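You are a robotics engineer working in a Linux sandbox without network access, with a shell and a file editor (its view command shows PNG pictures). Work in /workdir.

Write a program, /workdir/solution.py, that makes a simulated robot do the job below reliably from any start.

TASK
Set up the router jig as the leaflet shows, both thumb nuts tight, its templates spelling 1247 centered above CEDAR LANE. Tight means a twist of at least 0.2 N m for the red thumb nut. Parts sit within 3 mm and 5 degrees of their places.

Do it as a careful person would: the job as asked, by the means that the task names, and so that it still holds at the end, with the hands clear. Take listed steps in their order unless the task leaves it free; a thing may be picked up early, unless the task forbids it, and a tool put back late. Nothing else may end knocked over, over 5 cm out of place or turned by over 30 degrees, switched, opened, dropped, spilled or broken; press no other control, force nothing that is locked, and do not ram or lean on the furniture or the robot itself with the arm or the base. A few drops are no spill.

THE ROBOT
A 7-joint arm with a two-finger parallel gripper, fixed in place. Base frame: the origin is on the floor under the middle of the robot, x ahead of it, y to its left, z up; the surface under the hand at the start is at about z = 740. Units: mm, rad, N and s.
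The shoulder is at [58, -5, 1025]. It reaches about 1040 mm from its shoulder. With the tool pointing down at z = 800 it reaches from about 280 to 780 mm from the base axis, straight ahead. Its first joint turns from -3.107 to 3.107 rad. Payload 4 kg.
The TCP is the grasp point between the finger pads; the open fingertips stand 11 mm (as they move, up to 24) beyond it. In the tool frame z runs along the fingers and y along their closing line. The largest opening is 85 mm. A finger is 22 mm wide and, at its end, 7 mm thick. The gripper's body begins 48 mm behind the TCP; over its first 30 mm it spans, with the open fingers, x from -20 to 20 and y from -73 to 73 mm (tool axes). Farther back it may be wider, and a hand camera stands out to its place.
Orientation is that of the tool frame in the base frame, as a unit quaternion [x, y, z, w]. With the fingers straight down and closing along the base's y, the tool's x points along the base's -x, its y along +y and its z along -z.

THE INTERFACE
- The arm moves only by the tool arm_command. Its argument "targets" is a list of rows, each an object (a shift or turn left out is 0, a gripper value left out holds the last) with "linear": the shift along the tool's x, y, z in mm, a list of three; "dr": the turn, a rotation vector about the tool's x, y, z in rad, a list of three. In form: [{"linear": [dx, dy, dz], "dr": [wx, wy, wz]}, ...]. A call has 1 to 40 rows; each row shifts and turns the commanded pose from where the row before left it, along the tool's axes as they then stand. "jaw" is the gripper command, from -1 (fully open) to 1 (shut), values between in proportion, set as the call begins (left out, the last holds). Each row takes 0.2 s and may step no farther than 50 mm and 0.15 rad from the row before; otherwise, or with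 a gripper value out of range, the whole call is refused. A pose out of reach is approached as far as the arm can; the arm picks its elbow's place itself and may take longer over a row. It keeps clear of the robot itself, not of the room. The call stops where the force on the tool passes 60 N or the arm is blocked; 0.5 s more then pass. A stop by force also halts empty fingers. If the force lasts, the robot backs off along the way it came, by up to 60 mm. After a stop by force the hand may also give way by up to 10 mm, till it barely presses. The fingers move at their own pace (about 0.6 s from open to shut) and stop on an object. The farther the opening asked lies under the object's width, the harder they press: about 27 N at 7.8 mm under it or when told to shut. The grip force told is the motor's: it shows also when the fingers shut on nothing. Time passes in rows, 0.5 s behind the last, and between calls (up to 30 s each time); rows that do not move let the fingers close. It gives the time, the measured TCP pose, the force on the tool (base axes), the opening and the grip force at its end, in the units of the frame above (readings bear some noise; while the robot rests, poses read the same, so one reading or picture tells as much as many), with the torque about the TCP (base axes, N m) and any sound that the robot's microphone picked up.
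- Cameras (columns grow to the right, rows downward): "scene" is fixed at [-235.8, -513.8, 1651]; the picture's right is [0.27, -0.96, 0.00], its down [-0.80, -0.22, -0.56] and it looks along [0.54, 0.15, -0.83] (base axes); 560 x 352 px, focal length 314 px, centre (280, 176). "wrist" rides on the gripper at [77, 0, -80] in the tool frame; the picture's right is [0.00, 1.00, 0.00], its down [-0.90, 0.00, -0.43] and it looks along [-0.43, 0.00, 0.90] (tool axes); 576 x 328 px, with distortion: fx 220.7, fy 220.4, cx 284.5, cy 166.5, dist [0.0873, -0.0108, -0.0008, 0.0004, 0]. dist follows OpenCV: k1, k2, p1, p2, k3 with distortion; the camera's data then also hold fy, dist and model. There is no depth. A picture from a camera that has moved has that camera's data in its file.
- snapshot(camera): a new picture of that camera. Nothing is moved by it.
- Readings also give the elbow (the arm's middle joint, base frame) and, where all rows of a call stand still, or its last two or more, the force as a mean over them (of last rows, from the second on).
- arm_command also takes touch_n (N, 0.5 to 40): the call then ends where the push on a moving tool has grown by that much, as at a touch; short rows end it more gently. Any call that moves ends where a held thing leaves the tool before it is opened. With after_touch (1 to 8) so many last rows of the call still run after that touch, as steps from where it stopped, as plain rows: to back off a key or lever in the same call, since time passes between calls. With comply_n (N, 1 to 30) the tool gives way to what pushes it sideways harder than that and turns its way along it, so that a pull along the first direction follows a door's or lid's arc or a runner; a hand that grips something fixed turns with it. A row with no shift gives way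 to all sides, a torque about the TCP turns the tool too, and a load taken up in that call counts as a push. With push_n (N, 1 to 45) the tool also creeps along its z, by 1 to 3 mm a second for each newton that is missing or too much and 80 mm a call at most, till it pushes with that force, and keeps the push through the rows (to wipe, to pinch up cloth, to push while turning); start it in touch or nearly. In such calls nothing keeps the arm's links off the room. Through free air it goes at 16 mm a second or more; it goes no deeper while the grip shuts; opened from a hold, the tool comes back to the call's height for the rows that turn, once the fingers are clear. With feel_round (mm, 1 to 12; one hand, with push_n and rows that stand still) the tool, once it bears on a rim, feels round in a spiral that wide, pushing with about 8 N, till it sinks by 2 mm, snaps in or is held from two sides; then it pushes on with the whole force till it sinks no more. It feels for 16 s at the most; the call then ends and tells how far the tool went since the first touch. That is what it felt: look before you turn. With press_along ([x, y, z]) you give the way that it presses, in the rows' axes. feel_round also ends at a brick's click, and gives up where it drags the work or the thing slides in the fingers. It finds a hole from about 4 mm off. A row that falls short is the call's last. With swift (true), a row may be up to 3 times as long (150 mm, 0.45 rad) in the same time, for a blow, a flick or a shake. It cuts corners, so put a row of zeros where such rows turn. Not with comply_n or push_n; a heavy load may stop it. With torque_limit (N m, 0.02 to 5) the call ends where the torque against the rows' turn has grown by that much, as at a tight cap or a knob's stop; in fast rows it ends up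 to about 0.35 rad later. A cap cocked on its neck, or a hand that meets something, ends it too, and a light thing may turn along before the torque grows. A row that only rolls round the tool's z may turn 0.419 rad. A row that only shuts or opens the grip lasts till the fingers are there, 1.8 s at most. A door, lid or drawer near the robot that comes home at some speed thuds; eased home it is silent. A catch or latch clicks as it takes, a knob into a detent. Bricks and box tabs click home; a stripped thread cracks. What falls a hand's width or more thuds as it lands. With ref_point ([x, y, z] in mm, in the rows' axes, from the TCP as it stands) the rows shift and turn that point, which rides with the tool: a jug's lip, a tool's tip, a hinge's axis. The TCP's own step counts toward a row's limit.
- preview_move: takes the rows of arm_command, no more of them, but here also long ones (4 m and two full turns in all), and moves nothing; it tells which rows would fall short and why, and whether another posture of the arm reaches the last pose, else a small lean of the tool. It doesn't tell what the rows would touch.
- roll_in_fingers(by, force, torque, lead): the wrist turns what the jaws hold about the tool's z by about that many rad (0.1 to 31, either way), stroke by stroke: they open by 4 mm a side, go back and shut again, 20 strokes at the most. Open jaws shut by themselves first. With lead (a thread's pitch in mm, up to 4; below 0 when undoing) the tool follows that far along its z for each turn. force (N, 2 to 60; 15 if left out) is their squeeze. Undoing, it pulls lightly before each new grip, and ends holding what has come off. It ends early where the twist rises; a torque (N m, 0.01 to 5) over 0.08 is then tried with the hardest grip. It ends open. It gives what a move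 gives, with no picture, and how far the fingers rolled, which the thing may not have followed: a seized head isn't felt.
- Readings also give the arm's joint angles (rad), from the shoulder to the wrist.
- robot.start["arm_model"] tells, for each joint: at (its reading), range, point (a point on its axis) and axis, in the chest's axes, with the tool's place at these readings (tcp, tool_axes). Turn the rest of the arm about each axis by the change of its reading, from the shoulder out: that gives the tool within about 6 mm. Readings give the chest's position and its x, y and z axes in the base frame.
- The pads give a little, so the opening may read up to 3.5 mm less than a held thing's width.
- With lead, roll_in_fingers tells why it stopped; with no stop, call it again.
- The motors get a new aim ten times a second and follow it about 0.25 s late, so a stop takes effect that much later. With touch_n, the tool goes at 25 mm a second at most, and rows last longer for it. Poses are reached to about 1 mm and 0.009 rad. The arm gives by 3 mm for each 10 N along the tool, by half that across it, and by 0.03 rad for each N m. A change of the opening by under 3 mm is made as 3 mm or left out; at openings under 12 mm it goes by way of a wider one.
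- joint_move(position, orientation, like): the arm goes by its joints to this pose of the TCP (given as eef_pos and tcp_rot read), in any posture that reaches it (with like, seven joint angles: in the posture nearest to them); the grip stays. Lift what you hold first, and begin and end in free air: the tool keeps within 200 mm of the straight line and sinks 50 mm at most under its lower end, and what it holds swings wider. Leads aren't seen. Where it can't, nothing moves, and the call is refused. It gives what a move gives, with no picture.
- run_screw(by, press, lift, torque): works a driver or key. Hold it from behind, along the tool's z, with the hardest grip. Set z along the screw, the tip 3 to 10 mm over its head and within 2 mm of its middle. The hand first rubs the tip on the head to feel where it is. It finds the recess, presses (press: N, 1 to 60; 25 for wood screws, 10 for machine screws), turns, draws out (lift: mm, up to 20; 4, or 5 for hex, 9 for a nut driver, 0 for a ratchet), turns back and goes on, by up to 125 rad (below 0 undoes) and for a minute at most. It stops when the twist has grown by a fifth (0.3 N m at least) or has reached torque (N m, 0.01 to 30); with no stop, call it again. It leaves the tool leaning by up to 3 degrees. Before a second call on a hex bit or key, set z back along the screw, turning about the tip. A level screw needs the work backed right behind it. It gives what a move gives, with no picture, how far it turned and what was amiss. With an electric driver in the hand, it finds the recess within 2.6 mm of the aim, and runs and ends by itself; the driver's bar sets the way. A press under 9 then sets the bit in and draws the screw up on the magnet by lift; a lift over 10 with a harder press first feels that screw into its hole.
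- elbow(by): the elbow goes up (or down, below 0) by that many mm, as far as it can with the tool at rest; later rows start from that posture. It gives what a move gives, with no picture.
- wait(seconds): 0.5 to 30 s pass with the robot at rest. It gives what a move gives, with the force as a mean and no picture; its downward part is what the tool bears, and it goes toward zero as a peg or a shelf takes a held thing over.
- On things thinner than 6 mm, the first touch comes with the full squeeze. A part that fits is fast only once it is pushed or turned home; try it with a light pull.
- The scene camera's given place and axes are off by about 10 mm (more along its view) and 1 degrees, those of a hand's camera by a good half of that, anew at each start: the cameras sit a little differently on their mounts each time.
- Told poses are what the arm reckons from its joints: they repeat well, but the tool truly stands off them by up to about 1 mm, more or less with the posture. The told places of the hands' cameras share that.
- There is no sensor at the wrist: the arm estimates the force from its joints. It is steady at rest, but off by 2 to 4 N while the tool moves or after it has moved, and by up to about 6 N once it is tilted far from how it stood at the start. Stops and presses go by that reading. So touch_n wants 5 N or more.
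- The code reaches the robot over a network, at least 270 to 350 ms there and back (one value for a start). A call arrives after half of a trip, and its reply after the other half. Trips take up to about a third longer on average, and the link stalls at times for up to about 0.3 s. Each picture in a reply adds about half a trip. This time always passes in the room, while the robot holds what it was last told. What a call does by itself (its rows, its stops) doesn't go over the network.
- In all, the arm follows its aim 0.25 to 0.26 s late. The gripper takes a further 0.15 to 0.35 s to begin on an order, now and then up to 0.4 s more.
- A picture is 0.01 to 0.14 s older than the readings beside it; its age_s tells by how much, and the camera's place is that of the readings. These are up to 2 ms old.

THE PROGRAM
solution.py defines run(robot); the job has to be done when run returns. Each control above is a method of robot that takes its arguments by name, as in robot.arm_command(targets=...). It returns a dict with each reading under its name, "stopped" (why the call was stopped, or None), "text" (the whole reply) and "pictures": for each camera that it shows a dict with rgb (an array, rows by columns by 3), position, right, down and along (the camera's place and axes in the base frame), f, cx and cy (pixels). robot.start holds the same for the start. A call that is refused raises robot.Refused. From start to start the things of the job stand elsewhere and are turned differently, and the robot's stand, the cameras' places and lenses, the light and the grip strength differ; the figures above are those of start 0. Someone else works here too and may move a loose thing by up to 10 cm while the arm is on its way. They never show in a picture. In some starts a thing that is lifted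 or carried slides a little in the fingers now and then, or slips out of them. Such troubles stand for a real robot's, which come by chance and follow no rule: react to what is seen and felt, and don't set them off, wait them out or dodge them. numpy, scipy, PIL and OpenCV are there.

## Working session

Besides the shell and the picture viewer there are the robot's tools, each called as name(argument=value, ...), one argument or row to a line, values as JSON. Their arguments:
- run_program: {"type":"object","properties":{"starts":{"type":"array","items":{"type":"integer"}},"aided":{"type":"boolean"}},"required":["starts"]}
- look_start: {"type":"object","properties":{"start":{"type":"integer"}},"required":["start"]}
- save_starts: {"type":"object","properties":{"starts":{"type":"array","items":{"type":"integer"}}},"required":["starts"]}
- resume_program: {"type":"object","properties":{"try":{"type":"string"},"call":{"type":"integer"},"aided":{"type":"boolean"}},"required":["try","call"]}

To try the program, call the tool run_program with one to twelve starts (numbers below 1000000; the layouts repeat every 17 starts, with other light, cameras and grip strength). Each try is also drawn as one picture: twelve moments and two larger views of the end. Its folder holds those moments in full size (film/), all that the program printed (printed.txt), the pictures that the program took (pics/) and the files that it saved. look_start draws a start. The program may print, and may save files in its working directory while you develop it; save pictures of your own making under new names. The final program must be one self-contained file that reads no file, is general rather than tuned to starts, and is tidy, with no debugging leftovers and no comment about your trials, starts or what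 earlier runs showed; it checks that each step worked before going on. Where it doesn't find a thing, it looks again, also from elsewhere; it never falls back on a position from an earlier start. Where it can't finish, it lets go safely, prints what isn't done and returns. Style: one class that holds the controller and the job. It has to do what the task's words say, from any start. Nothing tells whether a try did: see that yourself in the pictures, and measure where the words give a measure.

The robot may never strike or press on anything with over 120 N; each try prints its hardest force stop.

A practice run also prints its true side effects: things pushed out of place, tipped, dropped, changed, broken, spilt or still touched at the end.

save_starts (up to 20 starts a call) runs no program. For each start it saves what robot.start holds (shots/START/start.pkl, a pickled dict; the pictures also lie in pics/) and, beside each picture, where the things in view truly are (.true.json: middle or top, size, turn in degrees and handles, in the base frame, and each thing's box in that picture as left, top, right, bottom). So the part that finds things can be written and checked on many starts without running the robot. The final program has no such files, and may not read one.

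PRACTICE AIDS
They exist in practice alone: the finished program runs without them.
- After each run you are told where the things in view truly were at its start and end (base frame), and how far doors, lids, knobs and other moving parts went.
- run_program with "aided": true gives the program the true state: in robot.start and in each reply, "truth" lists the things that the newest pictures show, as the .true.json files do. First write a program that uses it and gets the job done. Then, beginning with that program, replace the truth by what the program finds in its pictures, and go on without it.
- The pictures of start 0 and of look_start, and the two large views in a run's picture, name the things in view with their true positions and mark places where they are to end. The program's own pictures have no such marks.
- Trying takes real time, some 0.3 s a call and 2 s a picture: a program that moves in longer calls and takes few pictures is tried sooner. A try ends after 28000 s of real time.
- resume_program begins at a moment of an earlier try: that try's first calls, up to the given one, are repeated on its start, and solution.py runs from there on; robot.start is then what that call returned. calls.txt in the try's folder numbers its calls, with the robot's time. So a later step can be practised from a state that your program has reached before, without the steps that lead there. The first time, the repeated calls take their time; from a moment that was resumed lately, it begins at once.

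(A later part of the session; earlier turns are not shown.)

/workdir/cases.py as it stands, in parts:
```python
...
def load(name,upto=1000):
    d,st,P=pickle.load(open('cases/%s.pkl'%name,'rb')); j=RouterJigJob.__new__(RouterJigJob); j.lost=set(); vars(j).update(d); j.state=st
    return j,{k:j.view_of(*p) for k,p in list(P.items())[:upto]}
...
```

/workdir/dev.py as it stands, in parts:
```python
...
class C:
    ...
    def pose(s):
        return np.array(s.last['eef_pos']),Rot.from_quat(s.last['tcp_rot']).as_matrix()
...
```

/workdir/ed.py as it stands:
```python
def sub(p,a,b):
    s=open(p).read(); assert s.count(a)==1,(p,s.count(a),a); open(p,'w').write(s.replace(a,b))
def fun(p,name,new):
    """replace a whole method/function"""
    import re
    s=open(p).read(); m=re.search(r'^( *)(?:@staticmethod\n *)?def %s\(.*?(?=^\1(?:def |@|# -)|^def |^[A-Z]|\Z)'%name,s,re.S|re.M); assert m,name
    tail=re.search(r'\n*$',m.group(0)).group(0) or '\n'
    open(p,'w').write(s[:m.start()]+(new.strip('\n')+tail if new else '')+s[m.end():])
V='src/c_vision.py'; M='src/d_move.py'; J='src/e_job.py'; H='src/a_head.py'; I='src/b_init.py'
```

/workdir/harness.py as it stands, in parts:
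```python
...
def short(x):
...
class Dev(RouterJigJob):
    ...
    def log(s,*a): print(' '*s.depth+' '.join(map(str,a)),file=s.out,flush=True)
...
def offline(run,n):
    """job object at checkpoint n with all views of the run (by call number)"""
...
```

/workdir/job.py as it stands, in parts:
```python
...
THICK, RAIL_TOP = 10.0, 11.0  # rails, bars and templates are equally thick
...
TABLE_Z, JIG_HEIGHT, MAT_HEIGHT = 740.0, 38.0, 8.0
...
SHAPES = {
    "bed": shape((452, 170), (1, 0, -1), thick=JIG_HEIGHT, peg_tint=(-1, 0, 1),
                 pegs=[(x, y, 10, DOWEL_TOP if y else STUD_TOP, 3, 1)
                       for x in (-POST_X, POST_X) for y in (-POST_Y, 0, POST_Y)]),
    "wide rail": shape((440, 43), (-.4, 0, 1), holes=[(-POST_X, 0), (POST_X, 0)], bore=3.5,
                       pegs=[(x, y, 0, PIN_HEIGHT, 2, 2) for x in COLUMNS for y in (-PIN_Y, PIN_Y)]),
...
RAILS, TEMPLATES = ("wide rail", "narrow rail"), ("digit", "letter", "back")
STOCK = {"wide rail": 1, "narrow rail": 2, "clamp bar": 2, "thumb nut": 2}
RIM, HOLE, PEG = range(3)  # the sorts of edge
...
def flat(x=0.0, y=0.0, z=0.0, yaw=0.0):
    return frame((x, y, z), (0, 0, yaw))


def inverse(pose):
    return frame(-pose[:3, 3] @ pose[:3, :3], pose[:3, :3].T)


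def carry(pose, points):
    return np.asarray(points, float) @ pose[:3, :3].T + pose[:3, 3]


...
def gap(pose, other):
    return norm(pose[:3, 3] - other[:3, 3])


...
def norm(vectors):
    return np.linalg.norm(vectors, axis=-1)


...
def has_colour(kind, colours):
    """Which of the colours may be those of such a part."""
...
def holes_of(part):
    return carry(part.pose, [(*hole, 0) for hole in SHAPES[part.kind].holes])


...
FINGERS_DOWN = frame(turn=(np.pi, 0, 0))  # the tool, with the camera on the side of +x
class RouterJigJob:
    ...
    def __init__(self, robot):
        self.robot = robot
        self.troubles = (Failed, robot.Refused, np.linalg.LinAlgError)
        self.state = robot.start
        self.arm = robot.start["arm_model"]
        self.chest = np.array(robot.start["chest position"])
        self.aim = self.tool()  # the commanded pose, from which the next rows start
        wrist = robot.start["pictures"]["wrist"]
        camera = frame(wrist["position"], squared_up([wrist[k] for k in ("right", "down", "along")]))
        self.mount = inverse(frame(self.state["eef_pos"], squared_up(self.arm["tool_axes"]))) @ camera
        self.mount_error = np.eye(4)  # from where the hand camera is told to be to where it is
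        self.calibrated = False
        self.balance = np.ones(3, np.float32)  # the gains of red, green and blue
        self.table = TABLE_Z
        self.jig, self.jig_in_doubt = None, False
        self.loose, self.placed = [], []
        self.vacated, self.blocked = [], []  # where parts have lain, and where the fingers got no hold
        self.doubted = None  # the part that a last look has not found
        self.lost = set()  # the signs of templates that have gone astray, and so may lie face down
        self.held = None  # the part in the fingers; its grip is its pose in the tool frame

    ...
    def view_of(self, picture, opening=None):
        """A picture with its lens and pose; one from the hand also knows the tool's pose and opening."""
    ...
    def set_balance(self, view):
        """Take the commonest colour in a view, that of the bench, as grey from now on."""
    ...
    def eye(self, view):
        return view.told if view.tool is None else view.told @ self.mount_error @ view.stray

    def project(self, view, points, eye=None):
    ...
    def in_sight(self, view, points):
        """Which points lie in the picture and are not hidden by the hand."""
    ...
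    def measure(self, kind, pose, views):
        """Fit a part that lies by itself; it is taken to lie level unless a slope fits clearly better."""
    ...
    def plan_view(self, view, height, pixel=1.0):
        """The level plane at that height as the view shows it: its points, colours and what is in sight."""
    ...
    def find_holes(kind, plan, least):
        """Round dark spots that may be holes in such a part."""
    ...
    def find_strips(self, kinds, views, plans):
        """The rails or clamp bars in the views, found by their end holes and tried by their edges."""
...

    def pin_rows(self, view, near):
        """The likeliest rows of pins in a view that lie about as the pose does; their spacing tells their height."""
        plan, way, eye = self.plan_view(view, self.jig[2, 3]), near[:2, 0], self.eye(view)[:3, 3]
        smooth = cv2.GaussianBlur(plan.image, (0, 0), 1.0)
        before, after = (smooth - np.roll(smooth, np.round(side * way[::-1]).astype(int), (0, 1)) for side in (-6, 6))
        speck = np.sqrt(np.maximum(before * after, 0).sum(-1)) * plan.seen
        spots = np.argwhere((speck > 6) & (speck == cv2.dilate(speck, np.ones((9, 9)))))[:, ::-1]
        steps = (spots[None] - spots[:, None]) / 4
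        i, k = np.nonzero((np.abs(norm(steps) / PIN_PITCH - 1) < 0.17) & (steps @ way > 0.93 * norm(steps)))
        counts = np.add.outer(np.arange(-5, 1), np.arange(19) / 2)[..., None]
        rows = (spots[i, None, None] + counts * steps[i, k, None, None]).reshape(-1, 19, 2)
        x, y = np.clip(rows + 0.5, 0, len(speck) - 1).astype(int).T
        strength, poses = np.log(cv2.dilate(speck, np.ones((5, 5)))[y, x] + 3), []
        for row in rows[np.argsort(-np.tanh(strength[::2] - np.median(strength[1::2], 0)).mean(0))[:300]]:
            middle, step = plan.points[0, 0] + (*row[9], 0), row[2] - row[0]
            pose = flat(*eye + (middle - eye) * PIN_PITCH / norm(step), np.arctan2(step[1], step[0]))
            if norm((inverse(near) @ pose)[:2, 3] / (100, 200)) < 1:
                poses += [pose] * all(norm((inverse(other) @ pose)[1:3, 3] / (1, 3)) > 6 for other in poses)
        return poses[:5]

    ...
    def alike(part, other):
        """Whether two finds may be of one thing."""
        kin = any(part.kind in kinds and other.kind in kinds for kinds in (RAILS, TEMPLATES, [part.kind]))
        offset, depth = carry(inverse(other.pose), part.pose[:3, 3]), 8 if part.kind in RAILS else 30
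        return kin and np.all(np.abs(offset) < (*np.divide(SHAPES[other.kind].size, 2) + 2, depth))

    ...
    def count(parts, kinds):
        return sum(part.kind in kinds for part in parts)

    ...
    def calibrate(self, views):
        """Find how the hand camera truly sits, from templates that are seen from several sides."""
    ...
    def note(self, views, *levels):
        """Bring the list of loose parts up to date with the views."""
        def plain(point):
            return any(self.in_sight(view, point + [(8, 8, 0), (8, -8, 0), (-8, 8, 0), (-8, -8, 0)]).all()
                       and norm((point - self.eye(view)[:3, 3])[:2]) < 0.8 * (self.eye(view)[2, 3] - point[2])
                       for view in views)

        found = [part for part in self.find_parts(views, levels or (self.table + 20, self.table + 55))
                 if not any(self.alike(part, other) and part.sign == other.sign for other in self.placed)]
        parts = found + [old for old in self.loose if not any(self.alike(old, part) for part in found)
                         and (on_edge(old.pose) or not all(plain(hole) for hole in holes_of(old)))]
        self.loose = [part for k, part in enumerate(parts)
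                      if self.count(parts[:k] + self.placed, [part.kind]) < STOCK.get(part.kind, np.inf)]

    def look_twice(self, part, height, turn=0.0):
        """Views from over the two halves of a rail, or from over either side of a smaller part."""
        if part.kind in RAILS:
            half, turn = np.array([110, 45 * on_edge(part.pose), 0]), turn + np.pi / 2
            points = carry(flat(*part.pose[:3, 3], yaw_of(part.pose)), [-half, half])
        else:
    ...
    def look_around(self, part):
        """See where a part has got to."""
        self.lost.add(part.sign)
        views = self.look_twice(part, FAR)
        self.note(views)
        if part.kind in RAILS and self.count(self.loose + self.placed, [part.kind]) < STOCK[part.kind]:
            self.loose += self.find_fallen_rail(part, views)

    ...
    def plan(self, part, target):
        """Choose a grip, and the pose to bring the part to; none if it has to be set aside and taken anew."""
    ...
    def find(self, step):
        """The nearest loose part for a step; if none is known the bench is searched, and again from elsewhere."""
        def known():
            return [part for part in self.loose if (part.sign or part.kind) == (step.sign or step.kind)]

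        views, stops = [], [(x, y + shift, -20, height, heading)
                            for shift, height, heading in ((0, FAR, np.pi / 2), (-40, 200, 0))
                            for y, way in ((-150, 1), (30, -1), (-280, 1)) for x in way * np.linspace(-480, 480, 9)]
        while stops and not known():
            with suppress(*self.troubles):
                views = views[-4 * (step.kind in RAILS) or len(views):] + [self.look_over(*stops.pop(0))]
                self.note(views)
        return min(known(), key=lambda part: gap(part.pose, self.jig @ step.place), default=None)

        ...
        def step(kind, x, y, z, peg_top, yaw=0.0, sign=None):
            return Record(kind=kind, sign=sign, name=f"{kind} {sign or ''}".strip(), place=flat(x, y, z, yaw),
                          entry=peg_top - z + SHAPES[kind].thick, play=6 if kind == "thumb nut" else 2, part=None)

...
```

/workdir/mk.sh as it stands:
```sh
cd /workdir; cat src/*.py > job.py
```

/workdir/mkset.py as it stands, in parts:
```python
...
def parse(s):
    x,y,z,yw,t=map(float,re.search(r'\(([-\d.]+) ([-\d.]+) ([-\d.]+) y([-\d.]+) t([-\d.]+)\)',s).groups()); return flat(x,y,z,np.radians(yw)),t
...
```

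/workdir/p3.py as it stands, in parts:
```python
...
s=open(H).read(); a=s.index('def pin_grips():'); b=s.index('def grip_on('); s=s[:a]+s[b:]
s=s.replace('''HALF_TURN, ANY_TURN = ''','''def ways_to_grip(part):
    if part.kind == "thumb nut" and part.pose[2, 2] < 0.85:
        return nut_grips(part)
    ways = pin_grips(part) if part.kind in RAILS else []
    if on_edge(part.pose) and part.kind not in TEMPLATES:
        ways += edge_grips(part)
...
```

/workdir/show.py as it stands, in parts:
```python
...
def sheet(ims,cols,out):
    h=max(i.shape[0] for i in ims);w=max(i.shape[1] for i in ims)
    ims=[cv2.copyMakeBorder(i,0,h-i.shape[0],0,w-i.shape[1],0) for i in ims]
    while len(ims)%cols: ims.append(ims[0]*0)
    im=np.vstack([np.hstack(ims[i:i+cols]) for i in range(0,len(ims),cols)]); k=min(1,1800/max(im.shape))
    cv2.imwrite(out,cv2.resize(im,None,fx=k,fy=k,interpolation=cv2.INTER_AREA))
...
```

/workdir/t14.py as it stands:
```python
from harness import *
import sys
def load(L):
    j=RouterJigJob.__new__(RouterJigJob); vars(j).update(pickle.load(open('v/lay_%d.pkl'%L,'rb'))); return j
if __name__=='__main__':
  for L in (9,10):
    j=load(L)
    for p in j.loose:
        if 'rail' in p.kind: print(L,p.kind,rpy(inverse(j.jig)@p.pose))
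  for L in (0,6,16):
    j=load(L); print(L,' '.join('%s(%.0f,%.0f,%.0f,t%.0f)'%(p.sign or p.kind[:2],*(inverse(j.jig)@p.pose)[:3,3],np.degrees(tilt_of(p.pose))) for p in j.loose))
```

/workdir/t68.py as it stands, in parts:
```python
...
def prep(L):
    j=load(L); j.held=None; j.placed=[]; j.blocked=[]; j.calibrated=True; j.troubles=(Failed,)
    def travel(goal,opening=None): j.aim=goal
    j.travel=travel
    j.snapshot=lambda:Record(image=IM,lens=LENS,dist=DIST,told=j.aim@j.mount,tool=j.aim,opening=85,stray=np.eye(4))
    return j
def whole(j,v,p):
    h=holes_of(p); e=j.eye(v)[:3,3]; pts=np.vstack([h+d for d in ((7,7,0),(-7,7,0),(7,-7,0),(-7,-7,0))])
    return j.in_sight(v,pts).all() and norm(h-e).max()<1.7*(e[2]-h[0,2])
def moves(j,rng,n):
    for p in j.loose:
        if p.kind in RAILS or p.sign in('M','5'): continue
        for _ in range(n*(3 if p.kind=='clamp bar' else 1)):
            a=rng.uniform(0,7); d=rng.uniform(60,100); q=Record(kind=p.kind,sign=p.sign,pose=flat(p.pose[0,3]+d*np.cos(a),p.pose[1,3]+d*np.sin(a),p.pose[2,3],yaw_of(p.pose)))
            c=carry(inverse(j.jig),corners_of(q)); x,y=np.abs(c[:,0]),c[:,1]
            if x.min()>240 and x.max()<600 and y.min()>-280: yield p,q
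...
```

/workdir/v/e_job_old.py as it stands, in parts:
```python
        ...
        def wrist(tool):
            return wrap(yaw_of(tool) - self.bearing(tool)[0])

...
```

```bash
cd /workdir; cat > t69.py <<'E'
from t68 import *
import json,glob
from PIL import Image
def pic(f):
    d=json.load(open(f[:-3]+'json')); d['rgb']=np.array(Image.open(f).convert('RGB')); return d
def job455():
    j=prep(455%17); D='runs/050_start455/pics/'
    j.balance=np.ones(3,np.float32); j.set_balance(j.view_of(pic(D+'001_scene.png'))); j.set_balance(j.view_of(pic(D+'004_wrist.png'),85))
    V={int(f[-13:-10]):j.view_of(pic(f),85) for f in sorted(glob.glob(D+'*wrist.png'))}
    return j,V
if __name__=='__main__':
    j,V=job455(); j.mount_error=np.eye(4); j.calibrated=False
    j.calibrate([V[n] for n in (7,9,11,15,19,22,24,27,29,32,36,39)]); print(j.mount_error[:3,3],j.table); pickle.dump((j.mount_error,j.table),open('v/m455.pkl','wb'))
    q=Record(kind='clamp bar',sign=None,pose=flat(869,-106,750,np.radians(22))); print(rpy(inverse(j.jig)@q.pose))
    for n,v in V.items():
        if n>205 and j.in_sight(v,holes_of(q)).all():
            f=[p for lv in (j.table+20,j.table+55) for p in j.find_strips(('clamp bar',),[v],[j.plan_view(v,lv)])]
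            print(n,whole(j,v,q),j.project(v,holes_of(q)).round().tolist(),(inverse(j.jig)@j.eye(v))[:3,3].round(),[ps(p.pose) for p in f])
E
python3 t69.py
```

```text
Traceback (most recent call last):
  File "/workdir/t69.py", line 13, in <module>
    j.calibrate([V[n] for n in (7,9,11,15,19,22,24,27,29,32,36,39)]); print(j.mount_error[:3,3],j.table); pickle.dump((j.mount_error,j.table),open('v/m455.pkl','wb'))
    ~~~~~~~~~~~^^^^^^^^^^^^^^^^^^^^^^^^^^^^^^^^^^^^^^^^^^^^^^^^^^^^^
  File "/workdir/job.py", line 878, in calibrate
    for part in self.find_templates(view, self.plan_view(view, self.table + MAT_HEIGHT + THICK)):
                ~~~~~~~~~~~~~~~~~~~^^^^^^^^^^^^^^^^^^^^^^^^^^^^^^^^^^^^^^^^^^^^^^^^^^^^^^^^^^^^^
  File "/workdir/job.py", line 742, in find_templates
    for kind in filter(self.signs_of, TEMPLATES):
                ~~~~~~^^^^^^^^^^^^^^^^^^^^^^^^^^
  File "/workdir/job.py", line 724, in signs_of
    return [sign for sign in GLYPHS if sign in self.lost]
                                               ^^^^^^^^^
AttributeError: 'RouterJigJob' object has no attribute 'lost'. Did you mean: 'loose'?
```

```bash
cd /workdir; sed -i 's/j.troubles=(Failed,)/j.troubles=(Failed,); j.lost=set()/' t68.py; python3 t69.py
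```

```text
[  2.83   0.96 -14.27] 741.2439911449112
(-462.29 155.93 -28.77 yaw 157.04 pitch -0.01 roll 0.00)
220 False [[328.0, 125.0], [327.0, 69.0], [327.0, 3.0]] [-444.   93.  239.] []
265 True [[367.0, 171.0], [392.0, 126.0], [421.0, 74.0]] [-481.   29.  239.] []
323 True [[432.0, 189.0], [470.0, 131.0], [518.0, 61.0]] [-481.  -11.  180.] []
```

```bash
cd /workdir; cat > t70.py <<'E'
from t69 import *
from show import sheet
j,V=job455(); j.mount_error,j.table=pickle.load(open('v/m455.pkl','rb'))
q=Record(kind='clamp bar',sign=None,pose=flat(869,-106,750,np.radians(22))); ims=[]
for n in (211,213,220,222,265,323):
    v=V[n]; pl=j.plan_view(v,j.table+20)
    H=j.find_holes('clamp bar',pl,0.3); H=H[norm((H-q.pose[:3,3])[:,:2])<100]
    H2=j.find_holes('clamp bar',pl,0.1); H2=H2[norm((H2-q.pose[:3,3])[:,:2])<100]
    f=j.measure('clamp bar',q.pose,[v])
    print(n,carry(inverse(q.pose),H)[:,:2].round().tolist(),len(H2),short(f))
    c=j.project(v,q.pose[None,:3,3])[0].astype(int); im=cv2.getRectSubPix(v.image,(160,160),(float(c[0]),float(max(c[1],80))))
    ims.append(cv2.resize(np.uint8(im)[:,:,::-1],None,fx=2.5,fy=2.5,interpolation=cv2.INTER_CUBIC))
sheet(ims,3,'v/a.png')
E
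python3 t70.py
```

```text
211 [] 2 <(869.13 -106.80 749.79 y22.56 t0.00) score=1.00 shares=[1.   0.56 0.  ]>
213 [[-59.0, 5.0], [-2.0, 6.0]] 2 <(869.53 -107.13 750.33 y22.54 t0.00) score=1.00 shares=[1.   0.88 0.  ]>
220 [[56.0, 1.0]] 3 <(868.92 -106.53 749.37 y22.61 t0.00) score=1.00 shares=[1.   0.74 0.  ]>
222 [[-59.0, 2.0], [-1.0, 4.0]] 2 <(869.74 -107.33 749.56 y22.59 t0.00) score=1.00 shares=[1.   0.72 0.  ]>
265 [[-1.0, 3.0], [56.0, 4.0]] 3 <(869.18 -106.86 750.54 y22.56 t0.00) score=1.00 shares=[1.   0.73 0.  ]>
323 [[-59.0, 7.0], [-2.0, 7.0], [55.0, 8.0]] 4 <(869.51 -107.26 750.02 y22.58 t17.19) score=1.00 shares=[1. 0. 0.]>
```

View /workdir/v/a.png

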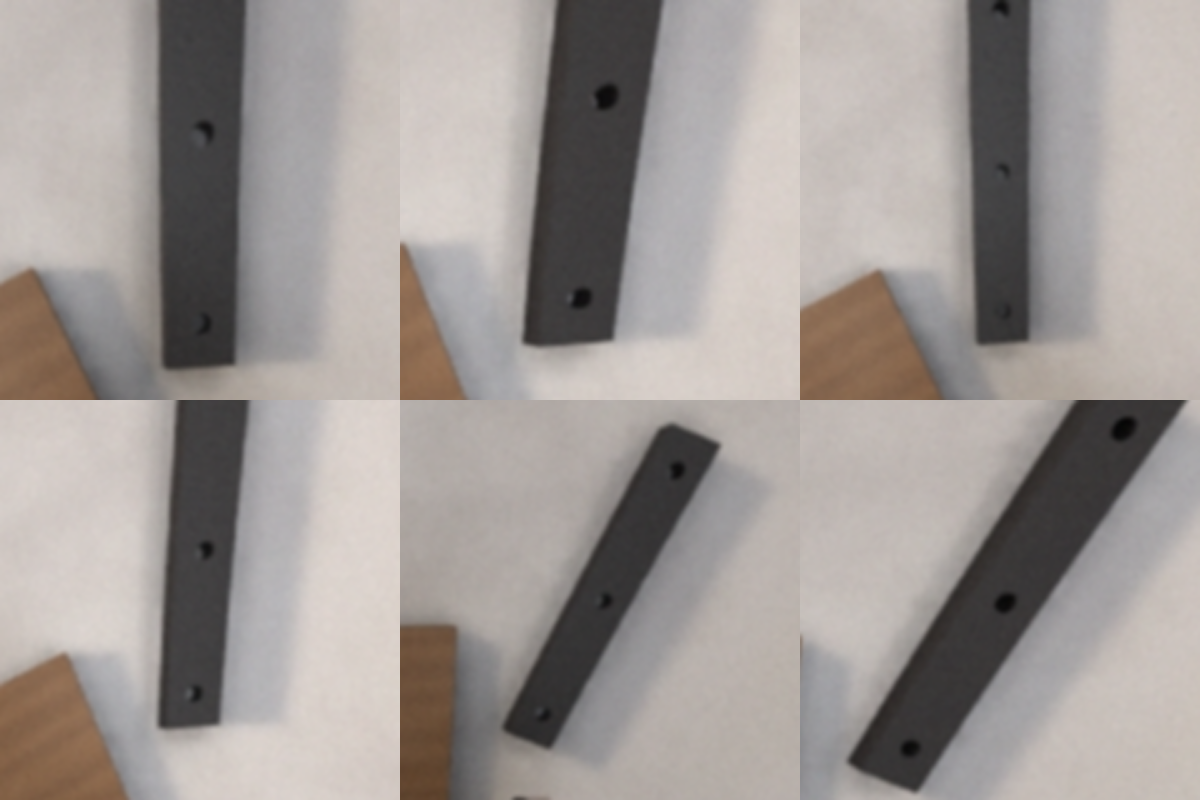

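```bash
cd /workdir; python3 - <<'E'
from ed import *
sub(V,'''    def pin_rows(self, view, near):''','''    def find_bars(self, view, plan):
        """The clamp bars that show as dark patches, whole or cut off; on the bare bench their holes are faint."""
        grey, light, found = has_colour("clamp bar", plan.image) & plan.seen, plan.image.max(-1), []
        for share in (0.45, 0.65) if grey.any() else ():
            dark = np.uint8(grey & (light < share * np.percentile(light[grey], 80)))
            dark = cv2.morphologyEx(dark, cv2.MORPH_OPEN, np.ones((5, 5)))
            for outline in cv2.findContours(dark, cv2.RETR_LIST, cv2.CHAIN_APPROX_SIMPLE)[0]:
                middle, size, angle = cv2.minAreaRect(outline)
                if 80 < max(size) < 180 and 19 < min(size) < 36 and cv2.contourArea(outline) > 0.7 * np.prod(size):
                    patch = flat(*plan.points[0, 0] + (*middle, 0), np.radians(angle + 90 * (size[0] < size[1])))
                    hidden = SHAPES["clamp bar"].size[0] - max(size)
                    found += [self.measure("clamp bar", patch @ flat(side * hidden / 2), [view]) for side in (-1, 1)]
        return [Record(kind="clamp bar", sign=None, pose=fitted.pose, score=fitted.shares.sum() - 0.3)
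                for fitted in found if fitted.score > 0.9 and fitted.shares[HOLE] > 0.55]

    def pin_rows(self, view, near):''')
E
sh mk.sh; cat > t70.py <<'E'
from t69 import *
j,V=job455(); j.mount_error,j.table=pickle.load(open('v/m455.pkl','rb'))
for n,v in V.items():
    t=time.time(); o=[]
    for lv in (j.table+20,j.table+55):
        o+=[p for p in j.find_bars(v,j.plan_view(v,lv))]
    if o: print(n,' '.join('(%.0f,%.0f,%.0f)%.2f'%(*p.pose[:3,3],p.score) for p in o),'%.1fs'%(time.time()-t))
E
python3 t70.py | cut -c1-200
```

```text
0 (226,-620,756)1.70 (226,-620,756)1.70 (226,-620,756)1.70 (226,-620,756)1.70 1.9s
4 (225,-620,758)1.65 (225,-620,758)1.65 (225,-619,759)1.66 (177,-186,774)1.34 (225,-619,759)1.66 2.3s
15 (798,-34,760)1.64 (798,-34,760)1.61 (795,-34,764)1.48 (791,-31,778)1.32 1.2s
27 (227,-619,757)1.65 (227,-619,757)1.66 (227,-619,757)1.65 (227,-619,757)1.65 1.4s
29 (224,-528,815)1.42 1.5s
32 (227,-618,758)1.63 (227,-618,758)1.63 (227,-618,758)1.64 (227,-618,758)1.64 1.3s
192 (801,-36,756)1.68 1.4s
194 (800,-34,757)1.48 (803,-31,770)1.24 1.2s
211 (869,-107,750)1.29 0.6s
213 (870,-107,750)1.57 (870,-107,750)1.57 0.6s
216 (869,-107,751)1.54 (869,-107,751)1.54 0.6s
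218 (869,-107,751)1.29 (869,-103,764)1.36 0.6s
220 (869,-106,750)1.43 (869,-106,749)1.44 (869,-102,770)1.32 (869,-102,770)1.32 1.3s
222 (870,-107,750)1.42 (870,-107,750)1.42 (870,-107,750)1.42 (870,-107,750)1.42 1.3s
228 (870,-108,750)1.70 (870,-108,750)1.70 (870,-107,750)1.70 (870,-108,750)1.70 1.2s
265 (869,-107,751)1.43 (869,-107,751)1.41 (575,-97,773)1.35 1.0s
321 (871,-107,750)1.70 (870,-107,750)1.70 (871,-107,750)1.70 (870,-107,750)1.70 1.2s
323 (870,-108,750)1.64 1.2s
```

```bash
cd /workdir; python3 - <<'E'
from ed import *
fun(V,'find_bars','''
    def find_dark_bar(self, views):
        """The best find of a bar on the bare bench, where its holes are faint, from its dark patch; as a list."""
        fits = []
        for view in views:
            plan = self.plan_view(view, self.table + THICK)
            grey, light = has_colour("clamp bar", plan.image) & plan.seen, plan.image.max(-1)
            for share in (0.45, 0.65) if grey.any() else ():
                dark = np.uint8(grey & (light < share * np.percentile(light[grey], 80)))
                dark = cv2.morphologyEx(dark, cv2.MORPH_OPEN, np.ones((5, 5)))
                for outline in cv2.findContours(dark, cv2.RETR_LIST, cv2.CHAIN_APPROX_SIMPLE)[0]:
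                    middle, size, angle = cv2.minAreaRect(outline)
                    if 80 < max(size) < 185 and 19 < min(size) < 38 and cv2.contourArea(outline) > 0.7 * np.prod(size):
                        patch = flat(*plan.points[0, 0] + (*middle, 0), np.radians(angle + 90 * (size[0] < size[1])))
                        hidden = SHAPES["clamp bar"].size[0] - max(size)  # at one end or the other
                        fits += [self.measure("clamp bar", patch @ flat(end * hidden / 2), [view]) for end in (-1, 1)]
        bars = [Record(kind="clamp bar", sign=None, pose=fitted.pose)
                for fitted in sorted(fits, key=lambda fitted: -fitted.shares.sum())
                if fitted.score > 0.9 and fitted.shares[HOLE] > 0.55 and 5 < fitted.pose[2, 3] - self.table < 24]
        return [bar for bar in bars if not any(self.alike(bar, other) for other in self.loose)][:1]
''')
sub(M,'''                      if self.count(parts[:k] + self.placed, [part.kind]) < STOCK.get(part.kind, np.inf)]
''','''                      if self.count(parts[:k] + self.placed, [part.kind]) < STOCK.get(part.kind, np.inf)]
        if "clamp bar" in self.lost and self.missing("clamp bar"):
            self.loose += self.find_dark_bar(views)

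    def missing(self, kind):
        return self.count(self.loose + self.placed, [kind]) < STOCK[kind]
''')
sub(M,'''        self.lost.add(part.sign)
''','''        self.lost.add(part.sign or part.kind)
''')
sub(M,'''        if part.kind in RAILS and self.count(self.loose + self.placed, [part.kind]) < STOCK[part.kind]:''','''        if part.kind in RAILS and self.missing(part.kind):''')
sub(J,'''        while stops and not known():
''','''        while stops and not known():
            self.lost.add(step.sign or step.kind)
''')
sub(I,'''# the signs of templates that have gone astray, and so may lie face down''','''# the signs and kinds that have gone astray, and so may lie face down or off the mats''')
E
sh mk.sh; awk 'length>120' job.py; cat > t70.py <<'E'
from t69 import *
j,V=job455(); j.mount_error,j.table=pickle.load(open('v/m455.pkl','rb')); j.loose=[]
print(' '.join('%d(%.0f,%.0f,%.0f)'%(n,*p.pose[:3,3]) for n,v in V.items() for p in j.find_dark_bar([v])))
# is there a grip for moved bars?
T=collections.Counter(); bad=[]
for L in range(17):
    j=prep(L); rng=np.random.default_rng(L); j.aim=j.jig@flat(0,0,100)@FINGERS_DOWN
    M=[(p,q) for p,q in moves(j,rng,2) if p.kind=='clamp bar']
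    if L==13: M.append((M[0][0],Record(kind='clamp bar',sign=None,pose=flat(869,-106,750,np.radians(22)))))
    for p,q in M:
        if norm(q.pose[:2,3])<760: continue
        j.loose=[q]; T['n']+=1
        try: w=j.plan(q,j.jig@flat(205,0,21,np.pi/2)); r='c%.0f d%.1f %s'%(w.cost,w.depth,'aside' if w.target is None else '')
        except Failed as e: r='NONE'
        bad.append('L%d r%.0f %s'%(L,norm(q.pose[:2,3]),r))
print('; '.join(sorted(bad,key=lambda s:s.split()[1])[-30:]))
E
time python3 t70.py
```

```text
0(226,-620,756) 4(225,-620,758) 15(798,-34,760) 27(227,-619,757) 32(227,-618,758) 42(226,-618,759) 192(801,-36,756) 211(869,-107,750) 213(870,-107,750) 216(869,-107,751) 218(869,-107,751) 220(869,-107,749) 222(870,-107,749) 228(870,-108,750) 265(869,-107,750) 321(870,-107,750)
L6 r825 c2 d8.5 ; L16 r825 c9 d5.2 ; L15 r826 NONE; L2 r827 c3 d8.5 ; L5 r827 c5 d8.5 ; L14 r829 NONE; L7 r831 c4 d8.5 ; L10 r836 c22 d3.5 aside; L4 r837 c4 d8.5 ; L15 r838 NONE; L6 r840 c3 d8.5 ; L15 r843 NONE; L7 r844 c5 d8.5 ; L14 r846 c6 d7.0 ; L6 r850 c3 d8.5 ; L14 r851 c5 d8.5 ; L8 r854 c4 d8.5 ; L10 r854 c3 d8.5 ; L8 r858 c4 d8.5 ; L7 r859 c10 d5.2 ; L6 r861 c5 d8.5 ; L16 r861 c5 d8.5 ; L10 r863 c3 d8.5 ; L13 r867 c5 d8.5 ; L10 r870 c3 d8.5 ; L13 r870 c4 d8.5 ; L13 r875 c3 d8.5 ; L16 r899 c8 d7.0 ; L16 r930 c21 d3.5 aside; L16 r942 NONE
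real	1m51.784s
user	1m49.646s
sys	0m0.404s
```

```bash
cd /workdir; cat > t71.py <<'E'
from harness import *
import sys
for run in sys.argv[1:]:
    ck=[int(l.split()[1]) for l in open('runs/%s/log.txt'%run) if 'CHECKPOINT' in l][1]
    j,V=offline(run,ck); bars=[p for p in j.loose if p.kind=='clamp bar']; j.loose=[]; ok=0; bad=[]
    ns=[n for n in V if V[n].opening>80]; ns=ns[:16]+ns[16::4][:25]
    for n in ns:
        for p in j.find_dark_bar([V[n]]):
            if any(gap(p.pose,b.pose)<15 for b in bars): ok+=1
            else: bad.append('%d(%.0f,%.0f,%.0f)'%(n,*(inverse(j.jig)@p.pose)[:3,3]))
    print(run,len(bars),len(ns),'true',ok,'other',*bad)
E
time python3 t71.py 033_start410 033_start411 033_start412 033_start413 033_start414 033_start415 033_start416 033_start417 033_start418 033_start419 033_start420 033_start421 035_start439 035_start440 035_start441 035_start442 035_start443
```

```text
033_start410 2 41 true 8 other 183(484,43,-28) 191(484,43,-24)
033_start411 2 41 true 9 other
033_start412 1 41 true 3 other 7(-422,68,-21) 9(-421,67,-21)
033_start413 2 41 true 8 other 27(237,-22,-29)
033_start414 2 41 true 5 other 174(-25,-108,-28)
033_start415 2 41 true 8 other
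033_start416 2 41 true 7 other 264(-390,148,-28) 295(-389,148,-28)
033_start417 2 41 true 6 other
033_start418 2 41 true 7 other
033_start419 2 41 true 6 other 155(-330,168,-29) 164(-331,168,-30)
033_start420 2 41 true 4 other 18(81,-141,-32)
033_start421 2 41 true 9 other
035_start439 2 41 true 5 other
035_start440 2 41 true 4 other 20(94,-150,-21)
035_start441 1 41 true 5 other 170(342,104,-23)
035_start442 2 41 true 10 other 74(107,-100,-31)
035_start443 2 41 true 5 other
real	3m41.831s
user	3m39.895s
sys	0m2.864s
```

```bash
cd /workdir; python3 - <<'E'
from ed import *
fun(V,'find_dark_bar','''
    def dark_patches(self, view):
        """The poses of clamp bars that would fill the dark, grey patches on the bench, whole or cut off."""
        plan, poses = self.plan_view(view, self.table + THICK), []
        grey, light = has_colour("clamp bar", plan.image) & plan.seen, plan.image.max(-1)
        for share in (0.45, 0.65) if grey.any() else ():
            dark = np.uint8(grey & (light < share * np.percentile(light[grey], 80)))
            dark = cv2.morphologyEx(dark, cv2.MORPH_OPEN, np.ones((5, 5)))
            for outline in cv2.findContours(dark, cv2.RETR_LIST, cv2.CHAIN_APPROX_SIMPLE)[0]:
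                middle, size, angle = cv2.minAreaRect(outline)
                if 80 < max(size) < 185 and 19 < min(size) < 38 and cv2.contourArea(outline) > 0.7 * np.prod(size):
                    patch = flat(*plan.points[0, 0] + (*middle, 0), np.radians(angle + 90 * (size[0] < size[1])))
                    poses += [patch @ flat(end * (SHAPES["clamp bar"].size[0] - max(size)) / 2) for end in (-1, 1)]
        return poses

    def find_dark_bar(self, views):
        """The best find of a bar on the bare bench, where its holes are faint; as a list."""
        fits = [self.measure("clamp bar", pose, [view]) for view in views for pose in self.dark_patches(view)]
        for fitted in sorted(fits, key=lambda fitted: -fitted.shares.sum()):
            bar, (x, y, z) = Record(kind="clamp bar", sign=None, pose=fitted.pose), (inverse(self.jig) @ fitted.pose)[:3, 3]
            in_the_open = (abs(x) > 260 or y > 110) and 5 < z + JIG_HEIGHT < 24  # by jig and rack, shadows mislead
            if in_the_open and fitted.score > 0.9 and fitted.shares[HOLE] > 0.55:
                if not any(self.alike(bar, other) for other in self.loose):
                    return [bar]
        return []
''')
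sub(V,'''            bar, (x, y, z) = Record(kind="clamp bar", sign=None, pose=fitted.pose), (inverse(self.jig) @ fitted.pose)[:3, 3]
''','''            bar = Record(kind="clamp bar", sign=None, pose=fitted.pose)
            x, y, z = carry(inverse(self.jig), bar.pose[:3, 3])
''')
E
sh mk.sh; awk 'length>120' job.py; sed -i '/^# is there/,$d' t70.py; python3 t70.py; cat stress3.py | head -50
```

```text
0(226,-620,756) 4(225,-620,758) 15(798,-34,760) 27(227,-619,757) 32(227,-618,758) 42(226,-618,759) 192(801,-36,756) 211(869,-107,750) 213(870,-107,750) 216(869,-107,751) 218(869,-107,751) 220(869,-107,749) 222(870,-107,749) 228(870,-108,750) 265(869,-107,750) 321(870,-107,750)
"""dev only: lets rails and bars fall on the way, once each"""
from stress import *
class Strips(Stress):
    other=0; skip=(); times={'wide rail':1,'narrow rail':1,'clamp bar':1}; search=True
    def steps(s): return [x for x in RouterJigJob.steps() if not x.sign and x.kind!='thumb nut']
    def check_all(s,steps): pass
    def install(s,step):
        s.left=s.times[step.kind]; super().install(step)
    def line_up(s,target,entry):
        s.todrop=s.left>0; s.left-=1
        super().line_up(target,entry)
    def look_over(s,*a,**k):
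        s.looks=getattr(s,'looks',0)+1
        if s.looks>60: raise Failed('enough')
        return super().look_over(*a,**k)
    def pick(s,*a):
        s.looks=40; return super().pick(*a)
```

```bash
cd /workdir; cp job.py solution.py; cp job.py job_v8.py; python3 -c "import ast;ast.parse(open('solution.py').read())"; wc -l solution.py
```

```text
1630 solution.py
```

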